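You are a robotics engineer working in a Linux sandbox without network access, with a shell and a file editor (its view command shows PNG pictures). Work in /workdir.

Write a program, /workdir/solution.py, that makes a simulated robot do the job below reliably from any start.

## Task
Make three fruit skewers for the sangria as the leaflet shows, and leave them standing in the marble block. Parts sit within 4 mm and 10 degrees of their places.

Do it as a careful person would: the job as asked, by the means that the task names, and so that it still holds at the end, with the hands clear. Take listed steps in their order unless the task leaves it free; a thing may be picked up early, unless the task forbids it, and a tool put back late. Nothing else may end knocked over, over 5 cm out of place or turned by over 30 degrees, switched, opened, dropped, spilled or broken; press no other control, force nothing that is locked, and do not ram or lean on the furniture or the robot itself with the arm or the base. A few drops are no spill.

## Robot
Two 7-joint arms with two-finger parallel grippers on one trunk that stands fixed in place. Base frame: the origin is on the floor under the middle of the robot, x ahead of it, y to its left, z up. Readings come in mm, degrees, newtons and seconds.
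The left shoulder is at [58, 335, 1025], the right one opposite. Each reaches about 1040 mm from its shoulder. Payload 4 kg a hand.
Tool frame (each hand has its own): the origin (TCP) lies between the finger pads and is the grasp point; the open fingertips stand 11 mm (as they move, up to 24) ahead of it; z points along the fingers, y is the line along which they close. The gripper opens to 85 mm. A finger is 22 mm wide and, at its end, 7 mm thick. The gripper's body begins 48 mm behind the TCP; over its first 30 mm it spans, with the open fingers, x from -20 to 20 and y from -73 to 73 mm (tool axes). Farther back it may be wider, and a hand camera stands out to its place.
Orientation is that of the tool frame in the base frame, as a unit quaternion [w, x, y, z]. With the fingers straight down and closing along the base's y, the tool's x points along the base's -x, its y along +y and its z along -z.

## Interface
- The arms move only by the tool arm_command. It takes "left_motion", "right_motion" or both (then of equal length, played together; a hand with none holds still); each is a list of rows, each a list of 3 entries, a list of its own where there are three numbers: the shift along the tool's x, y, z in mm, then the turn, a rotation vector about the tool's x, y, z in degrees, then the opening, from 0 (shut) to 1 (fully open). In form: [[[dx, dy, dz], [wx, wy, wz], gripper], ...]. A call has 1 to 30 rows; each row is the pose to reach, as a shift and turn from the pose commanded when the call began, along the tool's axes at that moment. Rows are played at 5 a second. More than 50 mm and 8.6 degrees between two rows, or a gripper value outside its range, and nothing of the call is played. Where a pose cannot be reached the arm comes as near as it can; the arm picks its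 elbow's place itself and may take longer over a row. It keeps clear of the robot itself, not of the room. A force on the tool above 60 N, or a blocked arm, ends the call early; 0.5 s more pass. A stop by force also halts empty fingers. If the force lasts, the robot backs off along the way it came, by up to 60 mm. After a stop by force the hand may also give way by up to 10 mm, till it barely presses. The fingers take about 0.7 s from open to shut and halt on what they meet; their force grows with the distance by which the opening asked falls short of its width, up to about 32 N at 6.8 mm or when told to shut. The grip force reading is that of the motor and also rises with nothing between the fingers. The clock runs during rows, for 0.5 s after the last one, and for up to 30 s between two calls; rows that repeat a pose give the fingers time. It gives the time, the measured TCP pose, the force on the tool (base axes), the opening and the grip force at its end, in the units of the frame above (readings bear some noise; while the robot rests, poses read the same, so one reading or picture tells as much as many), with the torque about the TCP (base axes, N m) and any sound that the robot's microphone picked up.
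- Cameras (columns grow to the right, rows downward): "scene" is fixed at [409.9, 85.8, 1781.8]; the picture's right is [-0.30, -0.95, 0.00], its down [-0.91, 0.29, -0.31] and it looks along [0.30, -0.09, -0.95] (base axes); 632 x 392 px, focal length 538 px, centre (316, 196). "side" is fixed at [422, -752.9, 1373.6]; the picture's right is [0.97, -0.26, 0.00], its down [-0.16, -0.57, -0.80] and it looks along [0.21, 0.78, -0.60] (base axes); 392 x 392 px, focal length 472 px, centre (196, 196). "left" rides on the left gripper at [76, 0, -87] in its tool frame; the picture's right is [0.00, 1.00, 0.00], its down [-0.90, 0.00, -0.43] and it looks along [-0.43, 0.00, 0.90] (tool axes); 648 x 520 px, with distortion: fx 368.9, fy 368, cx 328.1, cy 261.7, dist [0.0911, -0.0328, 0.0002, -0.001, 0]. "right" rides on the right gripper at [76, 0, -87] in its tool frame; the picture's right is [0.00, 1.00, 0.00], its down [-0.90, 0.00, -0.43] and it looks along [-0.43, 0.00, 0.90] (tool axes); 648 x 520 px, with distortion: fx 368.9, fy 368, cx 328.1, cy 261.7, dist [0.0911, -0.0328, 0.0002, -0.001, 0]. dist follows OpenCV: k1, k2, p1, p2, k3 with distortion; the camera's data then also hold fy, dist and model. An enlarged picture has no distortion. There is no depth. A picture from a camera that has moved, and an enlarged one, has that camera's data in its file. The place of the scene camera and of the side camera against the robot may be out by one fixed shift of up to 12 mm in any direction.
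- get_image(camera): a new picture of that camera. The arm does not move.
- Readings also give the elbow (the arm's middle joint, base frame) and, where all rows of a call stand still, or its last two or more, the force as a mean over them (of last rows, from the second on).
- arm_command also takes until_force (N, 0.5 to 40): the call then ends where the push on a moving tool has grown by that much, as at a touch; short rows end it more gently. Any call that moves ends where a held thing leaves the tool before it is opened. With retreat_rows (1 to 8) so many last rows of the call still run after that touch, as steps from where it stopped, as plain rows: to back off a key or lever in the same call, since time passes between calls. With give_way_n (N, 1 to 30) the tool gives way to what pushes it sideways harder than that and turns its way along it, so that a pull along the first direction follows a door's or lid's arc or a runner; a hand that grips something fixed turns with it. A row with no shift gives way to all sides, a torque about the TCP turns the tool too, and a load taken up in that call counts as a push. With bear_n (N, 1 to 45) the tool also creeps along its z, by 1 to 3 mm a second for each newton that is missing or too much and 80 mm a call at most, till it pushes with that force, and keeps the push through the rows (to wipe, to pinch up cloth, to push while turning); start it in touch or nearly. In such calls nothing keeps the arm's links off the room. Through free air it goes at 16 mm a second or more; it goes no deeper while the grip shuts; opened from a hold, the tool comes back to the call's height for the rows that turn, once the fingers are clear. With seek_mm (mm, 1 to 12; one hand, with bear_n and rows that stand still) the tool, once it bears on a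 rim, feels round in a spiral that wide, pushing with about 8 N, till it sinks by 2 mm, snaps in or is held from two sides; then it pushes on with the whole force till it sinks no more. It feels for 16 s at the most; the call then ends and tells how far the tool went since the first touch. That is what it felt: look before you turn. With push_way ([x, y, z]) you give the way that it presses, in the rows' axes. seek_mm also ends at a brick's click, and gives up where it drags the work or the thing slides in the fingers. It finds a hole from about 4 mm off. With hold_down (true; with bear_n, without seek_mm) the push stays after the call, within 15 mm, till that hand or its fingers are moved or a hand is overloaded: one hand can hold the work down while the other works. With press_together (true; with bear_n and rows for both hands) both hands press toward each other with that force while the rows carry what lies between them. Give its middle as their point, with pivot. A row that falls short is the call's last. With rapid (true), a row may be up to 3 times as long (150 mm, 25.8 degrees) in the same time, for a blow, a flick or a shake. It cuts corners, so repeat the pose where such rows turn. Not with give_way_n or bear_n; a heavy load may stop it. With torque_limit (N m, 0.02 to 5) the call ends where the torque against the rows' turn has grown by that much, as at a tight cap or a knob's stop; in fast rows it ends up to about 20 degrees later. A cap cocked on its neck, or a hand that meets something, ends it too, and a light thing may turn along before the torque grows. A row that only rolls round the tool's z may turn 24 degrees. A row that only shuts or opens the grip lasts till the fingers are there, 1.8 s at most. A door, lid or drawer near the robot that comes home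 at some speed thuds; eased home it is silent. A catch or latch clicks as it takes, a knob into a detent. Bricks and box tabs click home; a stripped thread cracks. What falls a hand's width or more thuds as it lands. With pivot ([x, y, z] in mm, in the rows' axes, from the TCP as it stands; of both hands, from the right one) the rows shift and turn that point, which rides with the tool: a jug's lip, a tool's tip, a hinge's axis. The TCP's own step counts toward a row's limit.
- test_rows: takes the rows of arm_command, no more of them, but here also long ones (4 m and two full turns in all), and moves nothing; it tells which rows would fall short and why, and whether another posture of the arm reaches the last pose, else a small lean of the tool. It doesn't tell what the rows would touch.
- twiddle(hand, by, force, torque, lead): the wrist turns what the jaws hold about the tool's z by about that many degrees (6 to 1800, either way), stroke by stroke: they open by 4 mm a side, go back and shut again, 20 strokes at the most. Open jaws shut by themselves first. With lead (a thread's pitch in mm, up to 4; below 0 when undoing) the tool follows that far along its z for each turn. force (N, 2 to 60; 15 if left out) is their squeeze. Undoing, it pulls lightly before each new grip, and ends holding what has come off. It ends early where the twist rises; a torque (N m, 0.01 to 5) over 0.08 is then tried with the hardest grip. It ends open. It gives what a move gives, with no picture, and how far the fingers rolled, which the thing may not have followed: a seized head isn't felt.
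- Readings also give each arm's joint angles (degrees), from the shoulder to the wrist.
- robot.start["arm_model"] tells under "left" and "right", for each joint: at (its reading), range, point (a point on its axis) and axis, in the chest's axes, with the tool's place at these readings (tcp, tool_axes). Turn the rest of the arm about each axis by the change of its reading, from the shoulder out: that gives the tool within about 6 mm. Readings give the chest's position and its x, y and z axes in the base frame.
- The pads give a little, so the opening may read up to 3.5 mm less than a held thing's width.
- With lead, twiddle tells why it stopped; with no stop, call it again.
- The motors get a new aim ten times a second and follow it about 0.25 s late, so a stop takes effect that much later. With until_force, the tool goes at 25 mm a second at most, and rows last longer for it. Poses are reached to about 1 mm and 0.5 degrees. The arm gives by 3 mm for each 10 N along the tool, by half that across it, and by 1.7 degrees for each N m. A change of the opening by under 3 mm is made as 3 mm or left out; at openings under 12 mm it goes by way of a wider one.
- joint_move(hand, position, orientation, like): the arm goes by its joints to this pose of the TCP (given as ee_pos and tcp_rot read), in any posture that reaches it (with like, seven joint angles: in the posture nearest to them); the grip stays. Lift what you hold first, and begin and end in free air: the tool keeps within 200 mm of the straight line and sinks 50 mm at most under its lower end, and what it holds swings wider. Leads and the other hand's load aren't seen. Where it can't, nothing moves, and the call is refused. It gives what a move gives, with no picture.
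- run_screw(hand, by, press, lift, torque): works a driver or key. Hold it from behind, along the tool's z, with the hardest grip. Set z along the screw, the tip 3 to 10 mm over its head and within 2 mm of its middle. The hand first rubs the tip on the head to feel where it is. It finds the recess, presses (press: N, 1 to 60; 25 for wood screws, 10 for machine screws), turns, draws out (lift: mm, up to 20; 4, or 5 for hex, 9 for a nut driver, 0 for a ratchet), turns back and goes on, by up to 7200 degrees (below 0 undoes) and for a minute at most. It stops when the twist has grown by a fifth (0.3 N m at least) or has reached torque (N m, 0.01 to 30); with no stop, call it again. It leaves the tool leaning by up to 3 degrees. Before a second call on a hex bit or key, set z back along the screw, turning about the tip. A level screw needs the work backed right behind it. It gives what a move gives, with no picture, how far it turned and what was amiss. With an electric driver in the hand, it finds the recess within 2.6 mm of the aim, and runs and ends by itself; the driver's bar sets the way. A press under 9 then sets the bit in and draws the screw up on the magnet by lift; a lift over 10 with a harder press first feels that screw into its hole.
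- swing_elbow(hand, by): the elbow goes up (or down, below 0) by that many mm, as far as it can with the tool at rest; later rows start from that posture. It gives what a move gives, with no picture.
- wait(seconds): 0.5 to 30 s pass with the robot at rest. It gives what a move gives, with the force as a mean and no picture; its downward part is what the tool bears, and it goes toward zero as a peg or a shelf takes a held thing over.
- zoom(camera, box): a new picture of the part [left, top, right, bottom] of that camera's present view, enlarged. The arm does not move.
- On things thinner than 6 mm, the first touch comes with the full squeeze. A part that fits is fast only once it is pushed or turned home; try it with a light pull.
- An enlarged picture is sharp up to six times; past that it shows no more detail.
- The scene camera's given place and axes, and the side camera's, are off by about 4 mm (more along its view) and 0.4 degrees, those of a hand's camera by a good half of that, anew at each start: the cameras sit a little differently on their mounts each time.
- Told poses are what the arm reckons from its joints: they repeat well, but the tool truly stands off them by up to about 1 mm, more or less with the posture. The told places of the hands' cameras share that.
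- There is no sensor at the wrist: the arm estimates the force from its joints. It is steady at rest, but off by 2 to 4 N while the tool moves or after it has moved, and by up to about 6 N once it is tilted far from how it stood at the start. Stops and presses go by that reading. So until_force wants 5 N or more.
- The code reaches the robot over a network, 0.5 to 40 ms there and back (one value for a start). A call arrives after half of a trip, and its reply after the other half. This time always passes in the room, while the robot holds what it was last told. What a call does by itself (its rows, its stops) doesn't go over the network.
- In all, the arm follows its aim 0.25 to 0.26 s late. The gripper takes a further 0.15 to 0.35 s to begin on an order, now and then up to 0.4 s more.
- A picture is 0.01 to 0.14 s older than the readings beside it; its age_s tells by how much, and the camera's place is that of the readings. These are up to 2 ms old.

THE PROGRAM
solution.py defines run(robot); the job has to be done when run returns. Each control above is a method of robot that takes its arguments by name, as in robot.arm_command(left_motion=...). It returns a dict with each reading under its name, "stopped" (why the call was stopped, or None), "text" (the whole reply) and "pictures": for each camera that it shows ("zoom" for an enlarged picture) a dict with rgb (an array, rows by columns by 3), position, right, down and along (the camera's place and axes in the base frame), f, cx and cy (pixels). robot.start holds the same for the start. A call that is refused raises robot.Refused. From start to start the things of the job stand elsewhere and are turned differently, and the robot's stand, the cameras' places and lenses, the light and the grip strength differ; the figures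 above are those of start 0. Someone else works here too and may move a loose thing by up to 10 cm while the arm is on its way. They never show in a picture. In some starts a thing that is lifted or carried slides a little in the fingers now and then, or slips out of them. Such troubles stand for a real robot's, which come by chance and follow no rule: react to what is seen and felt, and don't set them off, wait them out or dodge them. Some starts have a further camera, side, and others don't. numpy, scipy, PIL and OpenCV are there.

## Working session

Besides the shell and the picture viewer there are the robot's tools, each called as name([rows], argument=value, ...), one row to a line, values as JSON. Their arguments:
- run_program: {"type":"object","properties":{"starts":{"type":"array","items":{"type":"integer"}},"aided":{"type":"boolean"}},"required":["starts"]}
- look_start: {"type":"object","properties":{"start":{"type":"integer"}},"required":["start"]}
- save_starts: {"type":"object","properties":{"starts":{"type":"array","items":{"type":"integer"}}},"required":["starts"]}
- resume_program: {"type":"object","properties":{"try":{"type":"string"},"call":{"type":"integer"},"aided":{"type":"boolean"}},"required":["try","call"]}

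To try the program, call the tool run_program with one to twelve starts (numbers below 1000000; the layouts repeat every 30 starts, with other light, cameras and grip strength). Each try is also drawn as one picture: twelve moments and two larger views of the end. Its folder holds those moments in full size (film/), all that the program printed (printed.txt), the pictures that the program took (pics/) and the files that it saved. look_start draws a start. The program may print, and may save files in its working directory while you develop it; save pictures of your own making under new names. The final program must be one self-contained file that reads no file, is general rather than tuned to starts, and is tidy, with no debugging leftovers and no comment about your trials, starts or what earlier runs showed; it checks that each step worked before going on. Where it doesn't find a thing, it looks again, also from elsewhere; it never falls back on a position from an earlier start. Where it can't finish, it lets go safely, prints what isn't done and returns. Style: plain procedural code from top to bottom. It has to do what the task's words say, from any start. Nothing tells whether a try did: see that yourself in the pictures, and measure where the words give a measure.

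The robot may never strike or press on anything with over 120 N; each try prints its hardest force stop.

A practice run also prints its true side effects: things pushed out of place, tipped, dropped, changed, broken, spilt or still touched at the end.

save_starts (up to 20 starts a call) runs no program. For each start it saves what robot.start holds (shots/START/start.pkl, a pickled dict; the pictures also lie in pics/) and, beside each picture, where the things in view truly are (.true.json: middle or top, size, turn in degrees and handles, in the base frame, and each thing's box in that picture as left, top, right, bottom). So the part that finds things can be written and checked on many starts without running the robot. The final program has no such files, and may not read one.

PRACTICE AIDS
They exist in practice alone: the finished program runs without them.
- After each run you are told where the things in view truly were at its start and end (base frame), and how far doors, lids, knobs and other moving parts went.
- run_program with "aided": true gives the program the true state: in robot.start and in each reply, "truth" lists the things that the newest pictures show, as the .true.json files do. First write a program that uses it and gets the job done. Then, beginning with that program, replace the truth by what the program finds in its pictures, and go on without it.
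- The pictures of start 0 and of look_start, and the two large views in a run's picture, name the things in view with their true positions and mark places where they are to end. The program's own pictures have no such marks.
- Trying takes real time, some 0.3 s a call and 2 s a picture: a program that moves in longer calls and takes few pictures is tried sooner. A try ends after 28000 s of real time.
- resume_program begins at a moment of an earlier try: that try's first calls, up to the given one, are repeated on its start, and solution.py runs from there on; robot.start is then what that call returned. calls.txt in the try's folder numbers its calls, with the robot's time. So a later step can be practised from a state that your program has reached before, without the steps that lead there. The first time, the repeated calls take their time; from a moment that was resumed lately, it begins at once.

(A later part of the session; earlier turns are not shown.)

run_program(starts=[90,94,96,97,98,99,101,102,103,104,105,106], aided=false)

```text
start 90: the program ran to its end; ended at 744 s after 457 calls; force stops 0; side effects: none; picture: runs/022_start90/film.png
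truly, at the start (base frame, mm): marble block middle [756.0, 5.0, 759.0], turned -83.0 degrees; bamboo skewer middle [573.0, -12.0, 748.0], turned 84.0 degrees; orange wheel middle [774.0, -240.0, 755.0], turned 45.0 degrees; melon ball middle [604.0, 325.0, 761.0], turned 151.0 degrees; lemon wheel middle [775.0, 310.0, 755.0], turned -20.0 degrees; cored strawberry middle [611.0, -350.0, 764.0], turned -105.0 degrees; bamboo skewer middle [630.0, -41.0, 748.0], turned -85.0 degrees; orange wheel middle [598.0, -255.0, 755.0], turned -5.0 degrees; melon ball middle [687.0, 319.0, 761.0], turned -43.0 degrees; lemon wheel middle [681.0, 221.0, 755.0], turned -86.0 degrees; cored strawberry middle [598.0, 232.0, 764.0], turned 130.0 degrees; bamboo skewer middle [672.0, -12.0, 748.0], turned 92.0 degrees; orange wheel middle [695.0, -342.0, 755.0], turned -20.0 degrees; melon ball middle [767.0, 218.0, 761.0], turned 103.0 degrees; lemon wheel middle [689.0, -251.0, 755.0], turned 83.0 degrees; cored strawberry middle [781.0, -341.0, 764.0], turned -110.0 degrees
truly, at the end (base frame, mm): marble block middle [756.0, 5.0, 759.0], turned -83.0 degrees; bamboo skewer middle [766.0, -73.0, 840.0], turned 7.0 degrees; orange wheel middle [747.0, 82.0, 824.0], turned 2.0 degrees; melon ball middle [747.0, 82.0, 842.0], turned -153.0 degrees; lemon wheel middle [747.0, 83.0, 861.0], turned 36.0 degrees; cored strawberry middle [765.0, -72.0, 882.0], turned -148.0 degrees; bamboo skewer middle [757.0, 5.0, 840.0], turned 8.0 degrees; orange wheel middle [757.0, 5.0, 824.0], turned -47.0 degrees; melon ball middle [756.0, 5.0, 842.0], turned 15.0 degrees; lemon wheel middle [756.0, 5.0, 861.0], turned -29.0 degrees; cored strawberry middle [747.0, 82.0, 882.0], turned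 -173.0 degrees; bamboo skewer middle [747.0, 82.0, 840.0], turned 7.0 degrees; orange wheel middle [765.0, -73.0, 824.0], turned -63.0 degrees; melon ball middle [766.0, -73.0, 842.0], turned 161.0 degrees; lemon wheel middle [766.0, -72.0, 861.0], turned 40.0 degrees; cored strawberry middle [756.0, 5.0, 882.0], turned -153.0 degrees
Skewer 1 is done.
Skewer 2 is done.
Skewer 3 is done.

start 94: the program ran to its end; ended at 755 s after 458 calls; force stops 0; side effects: none; picture: runs/022_start94/film.png
truly, at the start (base frame, mm): marble block middle [753.0, 20.0, 759.0], turned -96.0 degrees; bamboo skewer middle [578.0, -62.0, 748.0], turned 84.0 degrees; orange wheel middle [760.0, -231.0, 755.0], turned 38.0 degrees; melon ball middle [615.0, 341.0, 761.0], turned 155.0 degrees; lemon wheel middle [787.0, 341.0, 755.0], turned -15.0 degrees; cored strawberry middle [585.0, -320.0, 764.0], turned -112.0 degrees; bamboo skewer middle [629.0, -1.0, 748.0], turned -88.0 degrees; orange wheel middle [584.0, -224.0, 755.0], turned -12.0 degrees; melon ball middle [698.0, 343.0, 761.0], turned -39.0 degrees; lemon wheel middle [700.0, 244.0, 755.0], turned -81.0 degrees; cored strawberry middle [617.0, 248.0, 764.0], turned 135.0 degrees; bamboo skewer middle [671.0, 7.0, 748.0], turned 91.0 degrees; orange wheel middle [670.0, -323.0, 755.0], turned -27.0 degrees; melon ball middle [787.0, 248.0, 761.0], turned 108.0 degrees; lemon wheel middle [675.0, -232.0, 755.0], turned 76.0 degrees; cored strawberry middle [755.0, -332.0, 764.0], turned -117.0 degrees
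truly, at the end (base frame, mm): marble block middle [753.0, 20.0, 759.0], turned -96.0 degrees; bamboo skewer middle [744.0, -58.0, 840.0], turned -6.0 degrees; orange wheel middle [752.0, 20.0, 824.0], turned -19.0 degrees; melon ball middle [752.0, 21.0, 842.0], turned -161.0 degrees; lemon wheel middle [761.0, 97.0, 861.0], turned 29.0 degrees; cored strawberry middle [752.0, 19.0, 882.0], turned -168.0 degrees; bamboo skewer middle [753.0, 20.0, 840.0], turned -6.0 degrees; orange wheel middle [761.0, 98.0, 824.0], turned -67.0 degrees; melon ball middle [760.0, 97.0, 842.0], turned 6.0 degrees; lemon wheel middle [753.0, 19.0, 861.0], turned -37.0 degrees; cored strawberry middle [760.0, 98.0, 882.0], turned 179.0 degrees; bamboo skewer middle [761.0, 98.0, 840.0], turned -6.0 degrees; orange wheel middle [744.0, -58.0, 824.0], turned -84.0 degrees; melon ball middle [743.0, -58.0, 842.0], turned 153.0 degrees; lemon wheel middle [744.0, -58.0, 861.0], turned 20.0 degrees; cored strawberry middle [744.0, -58.0, 882.0], turned -172.0 degrees
Skewer 1 is done.
Skewer 2 is done.
Skewer 3 is done.

start 96: the program ran to its end; ended at 759 s after 469 calls; force stops 0; side effects: none; picture: runs/022_start96/film.png
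truly, at the start (base frame, mm): marble block middle [759.0, 28.0, 759.0], turned -97.0 degrees; bamboo skewer middle [568.0, -27.0, 748.0], turned 88.0 degrees; orange wheel middle [776.0, -226.0, 755.0], turned 44.0 degrees; melon ball middle [608.0, 338.0, 761.0], turned 152.0 degrees; lemon wheel middle [779.0, 326.0, 755.0], turned -19.0 degrees; cored strawberry middle [611.0, -332.0, 764.0], turned -106.0 degrees; bamboo skewer middle [614.0, 49.0, 748.0], turned -92.0 degrees; orange wheel middle [601.0, -237.0, 755.0], turned -6.0 degrees; melon ball middle [691.0, 334.0, 761.0], turned -42.0 degrees; lemon wheel middle [687.0, 235.0, 755.0], turned -85.0 degrees; cored strawberry middle [604.0, 245.0, 764.0], turned 131.0 degrees; bamboo skewer middle [656.0, 39.0, 748.0], turned 89.0 degrees; orange wheel middle [696.0, -326.0, 755.0], turned -21.0 degrees; melon ball middle [773.0, 234.0, 761.0], turned 104.0 degrees; lemon wheel middle [691.0, -235.0, 755.0], turned 82.0 degrees; cored strawberry middle [781.0, -327.0, 764.0], turned -111.0 degrees
truly, at the end (base frame, mm): marble block middle [759.0, 28.0, 759.0], turned -97.0 degrees; bamboo skewer middle [750.0, -48.0, 840.0], turned -7.0 degrees; orange wheel middle [767.0, 107.0, 824.0], turned -12.0 degrees; melon ball middle [768.0, 107.0, 842.0], turned -166.0 degrees; lemon wheel middle [767.0, 107.0, 861.0], turned 24.0 degrees; cored strawberry middle [750.0, -49.0, 882.0], turned -163.0 degrees; bamboo skewer middle [759.0, 28.0, 840.0], turned -6.0 degrees; orange wheel middle [759.0, 28.0, 824.0], turned -62.0 degrees; melon ball middle [758.0, 29.0, 842.0], turned 1.0 degrees; lemon wheel middle [759.0, 29.0, 861.0], turned -42.0 degrees; cored strawberry middle [768.0, 107.0, 882.0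], turned 175.0 degrees; bamboo skewer middle [768.0, 106.0, 840.0], turned -7.0 degrees; orange wheel middle [750.0, -49.0, 824.0], turned -83.0 degrees; melon ball middle [749.0, -48.0, 842.0], turned 148.0 degrees; lemon wheel middle [749.0, -48.0, 861.0], turned 25.0 degrees; cored strawberry middle [758.0, 28.0, 882.0], turned -167.0 degrees
Skewer 1 is done.
Skewer 2 is done.
Skewer 3 is done.

start 97: the program ran to its end; ended at 733 s after 458 calls; force stops 0; side effects: none; picture: runs/022_start97/film.png
truly, at the start (base frame, mm): marble block middle [771.0, 3.0, 759.0], turned -89.0 degrees; bamboo skewer middle [575.0, 53.0, 748.0], turned 90.0 degrees; orange wheel middle [772.0, -233.0, 755.0], turned 34.0 degrees; melon ball middle [606.0, 317.0, 761.0], turned 155.0 degrees; lemon wheel middle [778.0, 315.0, 755.0], turned -16.0 degrees; cored strawberry middle [591.0, -309.0, 764.0], turned -116.0 degrees; bamboo skewer middle [637.0, 21.0, 748.0], turned -89.0 degrees; orange wheel middle [598.0, -213.0, 755.0], turned -17.0 degrees; melon ball middle [690.0, 318.0, 761.0], turned -39.0 degrees; lemon wheel middle [691.0, 219.0, 755.0], turned -82.0 degrees; cored strawberry middle [608.0, 224.0, 764.0], turned 135.0 degrees; bamboo skewer middle [686.0, 1.0, 748.0], turned 88.0 degrees; orange wheel middle [676.0, -317.0, 755.0], turned -32.0 degrees; melon ball middle [777.0, 222.0, 761.0], turned 107.0 degrees; lemon wheel middle [687.0, -227.0, 755.0], turned 72.0 degrees; cored strawberry middle [759.0, -334.0, 764.0], turned -121.0 degrees
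truly, at the end (base frame, mm): marble block middle [771.0, 3.0, 759.0], turned -89.0 degrees; bamboo skewer middle [773.0, -75.0, 840.0], turned 1.0 degrees; orange wheel middle [771.0, 4.0, 824.0], turned -15.0 degrees; melon ball middle [770.0, 4.0, 842.0], turned -154.0 degrees; lemon wheel middle [770.0, 82.0, 861.0], turned 35.0 degrees; cored strawberry middle [771.0, 4.0, 882.0], turned -164.0 degrees; bamboo skewer middle [771.0, 4.0, 840.0], turned 1.0 degrees; orange wheel middle [769.0, 81.0, 824.0], turned -65.0 degrees; melon ball middle [769.0, 81.0, 842.0], turned 13.0 degrees; lemon wheel middle [771.0, 4.0, 861.0], turned -30.0 degrees; cored strawberry middle [770.0, 82.0, 882.0], turned -174.0 degrees; bamboo skewer middle [770.0, 82.0, 840.0], turned 1.0 degrees; orange wheel middle [772.0, -76.0, 824.0], turned -82.0 degrees; melon ball middle [772.0, -76.0, 842.0], turned 159.0 degrees; lemon wheel middle [773.0, -75.0, 861.0], turned 22.0 degrees; cored strawberry middle [773.0, -75.0, 882.0], turned -170.0 degrees
Skewer 1 is done.
Skewer 2 is done.
Skewer 3 is done.

start 98: the program ran to its end; ended at 723 s after 459 calls; force stops 0; side effects: none; picture: runs/022_start98/film.png
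truly, at the start (base frame, mm): marble block middle [774.0, 5.0, 759.0], turned -92.0 degrees; bamboo skewer middle [574.0, -33.0, 748.0], turned 105.0 degrees; orange wheel middle [756.0, -222.0, 755.0], turned 43.0 degrees; melon ball middle [606.0, 317.0, 761.0], turned 150.0 degrees; lemon wheel middle [777.0, 301.0, 755.0], turned -20.0 degrees; cored strawberry middle [589.0, -325.0, 764.0], turned -107.0 degrees; bamboo skewer middle [641.0, 19.0, 748.0], turned -90.0 degrees; orange wheel middle [580.0, -229.0, 755.0], turned -8.0 degrees; melon ball middle [689.0, 311.0, 761.0], turned -44.0 degrees; lemon wheel middle [683.0, 213.0, 755.0], turned -86.0 degrees; cored strawberry middle [600.0, 224.0, 764.0], turned 130.0 degrees; bamboo skewer middle [704.0, -14.0, 748.0], turned 93.0 degrees; orange wheel middle [674.0, -320.0, 755.0], turned -23.0 degrees; melon ball middle [769.0, 209.0, 761.0], turned 103.0 degrees; lemon wheel middle [671.0, -230.0, 755.0], turned 81.0 degrees; cored strawberry middle [759.0, -323.0, 764.0], turned -112.0 degrees
truly, at the end (base frame, mm): marble block middle [774.0, 5.0, 759.0], turned -92.0 degrees; bamboo skewer middle [772.0, -72.0, 840.0], turned -2.0 degrees; orange wheel middle [777.0, 84.0, 824.0], turned -9.0 degrees; melon ball middle [776.0, 84.0, 842.0], turned -163.0 degrees; lemon wheel middle [777.0, 83.0, 861.0], turned 28.0 degrees; cored strawberry middle [772.0, -72.0, 882.0], turned -159.0 degrees; bamboo skewer middle [774.0, 6.0, 840.0], turned -2.0 degrees; orange wheel middle [775.0, 6.0, 824.0], turned -58.0 degrees; melon ball middle [773.0, 6.0, 842.0], turned 5.0 degrees; lemon wheel middle [774.0, 6.0, 861.0], turned -44.0 degrees; cored strawberry middle [776.0, 84.0, 882.0], turned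 -178.0 degrees; bamboo skewer middle [777.0, 84.0, 840.0], turned -2.0 degrees; orange wheel middle [772.0, -72.0, 824.0], turned -74.0 degrees; melon ball middle [771.0, -72.0, 842.0], turned 158.0 degrees; lemon wheel middle [771.0, -72.0, 861.0], turned 26.0 degrees; cored strawberry middle [774.0, 7.0, 882.0], turned -164.0 degrees
Skewer 1 is done.
Skewer 2 is done.
Skewer 3 is done.

start 99: the program ran to its end; ended at 750 s after 458 calls; force stops 0; side effects: none; picture: runs/022_start99/film.png
truly, at the start (base frame, mm): marble block middle [754.0, -28.0, 759.0], turned -89.0 degrees; bamboo skewer middle [566.0, -42.0, 748.0], turned 94.0 degrees; orange wheel middle [782.0, -219.0, 755.0], turned 41.0 degrees; melon ball middle [607.0, 335.0, 761.0], turned 154.0 degrees; lemon wheel middle [778.0, 330.0, 755.0], turned -17.0 degrees; cored strawberry middle [611.0, -316.0, 764.0], turned -109.0 degrees; bamboo skewer middle [642.0, 73.0, 748.0], turned -92.0 degrees; orange wheel middle [606.0, -220.0, 755.0], turned -10.0 degrees; melon ball middle [690.0, 334.0, 761.0], turned -40.0 degrees; lemon wheel middle [689.0, 236.0, 755.0], turned -83.0 degrees; cored strawberry middle [606.0, 242.0, 764.0], turned 133.0 degrees; bamboo skewer middle [686.0, 6.0, 748.0], turned 92.0 degrees; orange wheel middle [696.0, -315.0, 755.0], turned -25.0 degrees; melon ball middle [775.0, 237.0, 761.0], turned 106.0 degrees; lemon wheel middle [697.0, -224.0, 755.0], turned 79.0 degrees; cored strawberry middle [781.0, -321.0, 764.0], turned -114.0 degrees
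truly, at the end (base frame, mm): marble block middle [754.0, -28.0, 759.0], turned -89.0 degrees; bamboo skewer middle [756.0, -106.0, 840.0], turned 1.0 degrees; orange wheel middle [752.0, 51.0, 824.0], turned -9.0 degrees; melon ball middle [752.0, 50.0, 842.0], turned -156.0 degrees; lemon wheel middle [752.0, 49.0, 861.0], turned 34.0 degrees; cored strawberry middle [753.0, -29.0, 882.0], turned -159.0 degrees; bamboo skewer middle [754.0, -28.0, 840.0], turned 1.0 degrees; orange wheel middle [754.0, -28.0, 824.0], turned -57.0 degrees; melon ball middle [754.0, -29.0, 842.0], turned 11.0 degrees; lemon wheel middle [754.0, -29.0, 861.0], turned -32.0 degrees; cored strawberry middle [752.0, 50.0, 882.0], turned -175.0 degrees; bamboo skewer middle [752.0, 50.0, 840.0], turned 1.0 degrees; orange wheel middle [755.0, -105.0, 824.0], turned -74.0 degrees; melon ball middle [755.0, -106.0, 842.0], turned 158.0 degrees; lemon wheel middle [755.0, -105.0, 861.0], turned 29.0 degrees; cored strawberry middle [756.0, -106.0, 882.0], turned -162.0 degrees
Skewer 1 is done.
Skewer 2 is done.
Skewer 3 is done.

start 101: the program ran to its end; ended at 729 s after 461 calls; force stops 0; side effects: none; picture: runs/022_start101/film.png
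truly, at the start (base frame, mm): marble block middle [777.0, -6.0, 759.0], turned -88.0 degrees; bamboo skewer middle [581.0, 45.0, 748.0], turned 102.0 degrees; orange wheel middle [778.0, -235.0, 755.0], turned 33.0 degrees; melon ball middle [611.0, 341.0, 761.0], turned 157.0 degrees; lemon wheel middle [782.0, 346.0, 755.0], turned -14.0 degrees; cored strawberry middle [596.0, -309.0, 764.0], turned -117.0 degrees; bamboo skewer middle [641.0, -3.0, 748.0], turned -89.0 degrees; orange wheel middle [604.0, -213.0, 755.0], turned -17.0 degrees; melon ball middle [694.0, 345.0, 761.0], turned -37.0 degrees; lemon wheel middle [699.0, 247.0, 755.0], turned -80.0 degrees; cored strawberry middle [615.0, 248.0, 764.0], turned 137.0 degrees; bamboo skewer middle [696.0, 49.0, 748.0], turned 78.0 degrees; orange wheel middle [681.0, -318.0, 755.0], turned -32.0 degrees; melon ball middle [785.0, 253.0, 761.0], turned 109.0 degrees; lemon wheel middle [693.0, -228.0, 755.0], turned 71.0 degrees; cored strawberry middle [764.0, -335.0, 764.0], turned -122.0 degrees
truly, at the end (base frame, mm): marble block middle [777.0, -6.0, 759.0], turned -88.0 degrees; bamboo skewer middle [779.0, -85.0, 840.0], turned 2.0 degrees; orange wheel middle [777.0, -6.0, 824.0], turned -15.0 degrees; melon ball middle [776.0, -6.0, 842.0], turned -152.0 degrees; lemon wheel middle [775.0, 71.0, 861.0], turned 37.0 degrees; cored strawberry middle [776.0, -6.0, 882.0], turned -163.0 degrees; bamboo skewer middle [777.0, -6.0, 840.0], turned 1.0 degrees; orange wheel middle [774.0, 72.0, 824.0], turned -65.0 degrees; melon ball middle [773.0, 72.0, 842.0], turned 15.0 degrees; lemon wheel middle [777.0, -6.0, 861.0], turned -28.0 degrees; cored strawberry middle [774.0, 71.0, 882.0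], turned -172.0 degrees; bamboo skewer middle [775.0, 72.0, 840.0], turned 1.0 degrees; orange wheel middle [778.0, -85.0, 824.0], turned -81.0 degrees; melon ball middle [777.0, -85.0, 842.0], turned 160.0 degrees; lemon wheel middle [779.0, -84.0, 861.0], turned 22.0 degrees; cored strawberry middle [778.0, -84.0, 882.0], turned -169.0 degrees
Skewer 1 is done.
Skewer 2 is done.
Skewer 3 is done.

start 102: the program ran to its end; ended at 727 s after 460 calls; force stops 0; side effects: none; picture: runs/022_start102/film.png
truly, at the start (base frame, mm): marble block middle [761.0, 20.0, 759.0], turned -89.0 degrees; bamboo skewer middle [580.0, -1.0, 748.0], turned 97.0 degrees; orange wheel middle [757.0, -213.0, 755.0], turned 43.0 degrees; melon ball middle [611.0, 336.0, 761.0], turned 156.0 degrees; lemon wheel middle [783.0, 336.0, 755.0], turned -15.0 degrees; cored strawberry middle [591.0, -317.0, 764.0], turned -107.0 degrees; bamboo skewer middle [629.0, -28.0, 748.0], turned -92.0 degrees; orange wheel middle [582.0, -222.0, 755.0], turned -7.0 degrees; melon ball middle [694.0, 338.0, 761.0], turned -38.0 degrees; lemon wheel middle [697.0, 239.0, 755.0], turned -81.0 degrees; cored strawberry middle [613.0, 243.0, 764.0], turned 135.0 degrees; bamboo skewer middle [676.0, 10.0, 748.0], turned 91.0 degrees; orange wheel middle [676.0, -312.0, 755.0], turned -22.0 degrees; melon ball middle [783.0, 243.0, 761.0], turned 108.0 degrees; lemon wheel middle [672.0, -221.0, 755.0], turned 81.0 degrees; cored strawberry middle [761.0, -314.0, 764.0], turned -112.0 degrees
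truly, at the end (base frame, mm): marble block middle [761.0, 20.0, 759.0], turned -89.0 degrees; bamboo skewer middle [763.0, -57.0, 840.0], turned 1.0 degrees; orange wheel middle [761.0, 99.0, 824.0], turned -6.0 degrees; melon ball middle [761.0, 20.0, 842.0], turned -154.0 degrees; lemon wheel middle [760.0, 100.0, 861.0], turned 36.0 degrees; cored strawberry middle [763.0, -57.0, 882.0], turned -156.0 degrees; bamboo skewer middle [762.0, 20.0, 840.0], turned 1.0 degrees; orange wheel middle [762.0, 20.0, 824.0], turned -55.0 degrees; melon ball middle [760.0, 99.0, 842.0], turned 13.0 degrees; lemon wheel middle [762.0, 20.0, 861.0], turned -30.0 degrees; cored strawberry middle [761.0, 100.0, 882.0], turned -174.0 degrees; bamboo skewer middle [761.0, 99.0, 840.0], turned 1.0 degrees; orange wheel middle [764.0, -57.0, 824.0], turned -71.0 degrees; melon ball middle [763.0, -56.0, 842.0], turned 159.0 degrees; lemon wheel middle [763.0, -58.0, 861.0], turned 33.0 degrees; cored strawberry middle [761.0, 20.0, 882.0], turned -161.0 degrees
Skewer 1 is done.
Skewer 2 is done.
Skewer 3 is done.

start 103: the program ran to its end; ended at 775 s after 490 calls; force stops 0; side effects: none; picture: runs/022_start103/film.png
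truly, at the start (base frame, mm): marble block middle [772.0, 27.0, 759.0], turned -85.0 degrees; bamboo skewer middle [573.0, -23.0, 748.0], turned 98.0 degrees; orange wheel middle [771.0, -227.0, 755.0], turned 37.0 degrees; melon ball middle [607.0, 347.0, 761.0], turned 154.0 degrees; lemon wheel middle [779.0, 342.0, 755.0], turned -17.0 degrees; cored strawberry middle [594.0, -313.0, 764.0], turned -113.0 degrees; bamboo skewer middle [632.0, -45.0, 748.0], turned -100.0 degrees; orange wheel middle [595.0, -217.0, 755.0], turned -13.0 degrees; melon ball middle [691.0, 346.0, 761.0], turned -40.0 degrees; lemon wheel middle [690.0, 248.0, 755.0], turned -83.0 degrees; cored strawberry middle [607.0, 254.0, 764.0], turned 134.0 degrees; bamboo skewer middle [687.0, -51.0, 748.0], turned 91.0 degrees; orange wheel middle [679.0, -317.0, 755.0], turned -28.0 degrees; melon ball middle [776.0, 249.0, 761.0], turned 106.0 degrees; lemon wheel middle [686.0, -227.0, 755.0], turned 75.0 degrees; cored strawberry middle [764.0, -328.0, 764.0], turned -118.0 degrees
truly, at the end (base frame, mm): marble block middle [772.0, 27.0, 759.0], turned -85.0 degrees; bamboo skewer middle [778.0, -51.0, 840.0], turned 5.0 degrees; orange wheel middle [773.0, 26.0, 824.0], turned -8.0 degrees; melon ball middle [767.0, 104.0, 842.0], turned -155.0 degrees; lemon wheel middle [772.0, 27.0, 861.0], turned 76.0 degrees; cored strawberry middle [773.0, 27.0, 882.0], turned -158.0 degrees; bamboo skewer middle [773.0, 27.0, 840.0], turned 4.0 degrees; orange wheel middle [766.0, 105.0, 824.0], turned -57.0 degrees; melon ball middle [772.0, 28.0, 842.0], turned 15.0 degrees; lemon wheel middle [767.0, 104.0, 861.0], turned -28.0 degrees; cored strawberry middle [766.0, 104.0,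 882.0], turned -172.0 degrees; bamboo skewer middle [766.0, 105.0, 840.0], turned 5.0 degrees; orange wheel middle [779.0, -50.0, 824.0], turned -73.0 degrees; melon ball middle [777.0, -51.0, 842.0], turned 162.0 degrees; lemon wheel middle [778.0, -51.0, 861.0], turned 29.0 degrees; cored strawberry middle [778.0, -50.0, 882.0], turned -159.0 degrees
Setback with the lemon for socket 1: the lemon slipped out of the fingers.
Skewer 1 is done.
Skewer 2 is done.
Skewer 3 is done.

start 104: the program ran to its end; ended at 749 s after 462 calls; force stops 0; side effects: none; picture: runs/022_start104/film.png
truly, at the start (base frame, mm): marble block middle [754.0, -13.0, 759.0], turned -86.0 degrees; bamboo skewer middle [574.0, 55.0, 748.0], turned 74.0 degrees; orange wheel middle [755.0, -248.0, 755.0], turned 41.0 degrees; melon ball middle [609.0, 355.0, 761.0], turned 155.0 degrees; lemon wheel middle [780.0, 355.0, 755.0], turned -15.0 degrees; cored strawberry middle [583.0, -344.0, 764.0], turned -110.0 degrees; bamboo skewer middle [645.0, 7.0, 748.0], turned -89.0 degrees; orange wheel middle [579.0, -248.0, 755.0], turned -10.0 degrees; melon ball middle [692.0, 357.0, 761.0], turned -39.0 degrees; lemon wheel middle [694.0, 259.0, 755.0], turned -81.0 degrees; cored strawberry middle [611.0, 262.0, 764.0], turned 135.0 degrees; bamboo skewer middle [682.0, 8.0, 748.0], turned 87.0 degrees; orange wheel middle [669.0, -343.0, 755.0], turned -25.0 degrees; melon ball middle [780.0, 262.0, 761.0], turned 108.0 degrees; lemon wheel middle [670.0, -252.0, 755.0], turned 78.0 degrees; cored strawberry middle [754.0, -350.0, 764.0], turned -114.0 degrees
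truly, at the end (base frame, mm): marble block middle [754.0, -13.0, 759.0], turned -86.0 degrees; bamboo skewer middle [754.0, -12.0, 840.0], turned 4.0 degrees; orange wheel middle [750.0, 64.0, 824.0], turned -6.0 degrees; melon ball middle [753.0, -13.0, 842.0], turned -151.0 degrees; lemon wheel middle [749.0, 65.0, 861.0], turned 38.0 degrees; cored strawberry middle [754.0, -13.0, 882.0], turned -156.0 degrees; bamboo skewer middle [749.0, 65.0, 840.0], turned 4.0 degrees; orange wheel middle [754.0, -12.0, 824.0], turned -55.0 degrees; melon ball middle [749.0, 65.0, 842.0], turned 16.0 degrees; lemon wheel middle [754.0, -13.0, 861.0], turned -27.0 degrees; cored strawberry middle [749.0, 64.0, 882.0], turned -171.0 degrees; bamboo skewer middle [760.0, -91.0, 840.0], turned 4.0 degrees; orange wheel middle [759.0, -90.0, 824.0], turned -71.0 degrees; melon ball middle [759.0, -91.0, 842.0], turned 163.0 degrees; lemon wheel middle [759.0, -91.0, 861.0], turned 32.0 degrees; cored strawberry middle [760.0, -91.0, 882.0], turned -160.0 degrees
Skewer 1 is done.
Skewer 2 is done.
Skewer 3 is done.

start 105: the program ran to its end; ended at 743 s after 461 calls; force stops 0; side effects: none; picture: runs/022_start105/film.png
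truly, at the start (base frame, mm): marble block middle [764.0, -23.0, 759.0], turned -78.0 degrees; bamboo skewer middle [574.0, 28.0, 748.0], turned 81.0 degrees; orange wheel middle [766.0, -244.0, 755.0], turned 41.0 degrees; melon ball middle [590.0, 336.0, 761.0], turned 160.0 degrees; lemon wheel middle [761.0, 348.0, 755.0], turned -11.0 degrees; cored strawberry middle [595.0, -340.0, 764.0], turned -110.0 degrees; bamboo skewer middle [625.0, -65.0, 748.0], turned -88.0 degrees; orange wheel middle [591.0, -244.0, 755.0], turned -10.0 degrees; melon ball middle [673.0, 343.0, 761.0], turned -34.0 degrees; lemon wheel middle [682.0, 245.0, 755.0], turned -77.0 degrees; cored strawberry middle [599.0, 243.0, 764.0], turned 140.0 degrees; bamboo skewer middle [671.0, 81.0, 748.0], turned 95.0 degrees; orange wheel middle [680.0, -339.0, 755.0], turned -25.0 degrees; melon ball middle [768.0, 256.0, 761.0], turned 112.0 degrees; lemon wheel middle [681.0, -248.0, 755.0], turned 78.0 degrees; cored strawberry middle [765.0, -345.0, 764.0], turned -114.0 degrees
truly, at the end (base frame, mm): marble block middle [764.0, -23.0, 759.0], turned -78.0 degrees; bamboo skewer middle [781.0, -99.0, 840.0], turned 12.0 degrees; orange wheel middle [764.0, -23.0, 824.0], turned 2.0 degrees; melon ball middle [763.0, -22.0, 842.0], turned -138.0 degrees; lemon wheel middle [748.0, 54.0, 861.0], turned 51.0 degrees; cored strawberry middle [764.0, -22.0, 882.0], turned -148.0 degrees; bamboo skewer middle [764.0, -22.0, 840.0], turned 12.0 degrees; orange wheel middle [748.0, 54.0, 824.0], turned -47.0 degrees; melon ball middle [748.0, 53.0, 842.0], turned 28.0 degrees; lemon wheel middle [764.0, -22.0, 861.0], turned -14.0 degrees; cored strawberry middle [748.0, 54.0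, 882.0], turned -158.0 degrees; bamboo skewer middle [748.0, 54.0, 840.0], turned 12.0 degrees; orange wheel middle [780.0, -98.0, 824.0], turned -64.0 degrees; melon ball middle [780.0, -99.0, 842.0], turned 173.0 degrees; lemon wheel middle [780.0, -99.0, 861.0], turned 40.0 degrees; cored strawberry middle [781.0, -99.0, 882.0], turned -152.0 degrees
Skewer 1 is done.
Skewer 2 is done.
Skewer 3 is done.

start 106: the program ran to its end; ended at 794 s after 503 calls; force stops 0; side effects: none; picture: runs/022_start106/film.png
truly, at the start (base frame, mm): marble block middle [778.0, 16.0, 759.0], turned -93.0 degrees; bamboo skewer middle [552.0, -25.0, 748.0], turned 89.0 degrees; orange wheel middle [757.0, -257.0, 755.0], turned 43.0 degrees; melon ball middle [609.0, 314.0, 761.0], turned 158.0 degrees; lemon wheel middle [781.0, 321.0, 755.0], turned -13.0 degrees; cored strawberry middle [591.0, -362.0, 764.0], turned -107.0 degrees; bamboo skewer middle [620.0, 47.0, 748.0], turned -103.0 degrees; orange wheel middle [581.0, -266.0, 755.0], turned -7.0 degrees; melon ball middle [692.0, 319.0, 761.0], turned -36.0 degrees; lemon wheel middle [698.0, 221.0, 755.0], turned -79.0 degrees; cored strawberry middle [615.0, 221.0, 764.0], turned 138.0 degrees; bamboo skewer middle [687.0, -19.0, 748.0], turned 86.0 degrees; orange wheel middle [676.0, -357.0, 755.0], turned -22.0 degrees; melon ball middle [784.0, 228.0, 761.0], turned 110.0 degrees; lemon wheel middle [672.0, -266.0, 755.0], turned 81.0 degrees; cored strawberry middle [761.0, -359.0, 764.0], turned -112.0 degrees
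truly, at the end (base frame, mm): marble block middle [778.0, 16.0, 759.0], turned -93.0 degrees; bamboo skewer middle [775.0, -61.0, 840.0], turned -3.0 degrees; orange wheel middle [781.0, 95.0, 824.0], turned -10.0 degrees; melon ball middle [777.0, 17.0, 842.0], turned -159.0 degrees; lemon wheel middle [781.0, 95.0, 861.0], turned 42.0 degrees; cored strawberry middle [775.0, -61.0, 882.0], turned 124.0 degrees; bamboo skewer middle [778.0, 16.0, 840.0], turned -3.0 degrees; orange wheel middle [774.0, -61.0, 824.0], turned -84.0 degrees; melon ball middle [782.0, 94.0, 842.0], turned 12.0 degrees; lemon wheel middle [778.0, 17.0, 861.0], turned -31.0 degrees; cored strawberry middle [782.0, 95.0, 882.0], turned -175.0 degrees; bamboo skewer middle [782.0, 94.0, 840.0], turned -3.0 degrees; orange wheel middle [778.0, 16.0, 824.0], turned -76.0 degrees; melon ball middle [774.0, -62.0, 842.0], turned 158.0 degrees; lemon wheel middle [774.0, -61.0, 861.0], turned 28.0 degrees; cored strawberry middle [778.0, 17.0, 882.0], turned -165.0 degrees
Setback with the strawberry for socket 3: the strawberry slipped out of the fingers.
Skewer 1 is done.
Skewer 2 is done.
Skewer 3 is done.
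```

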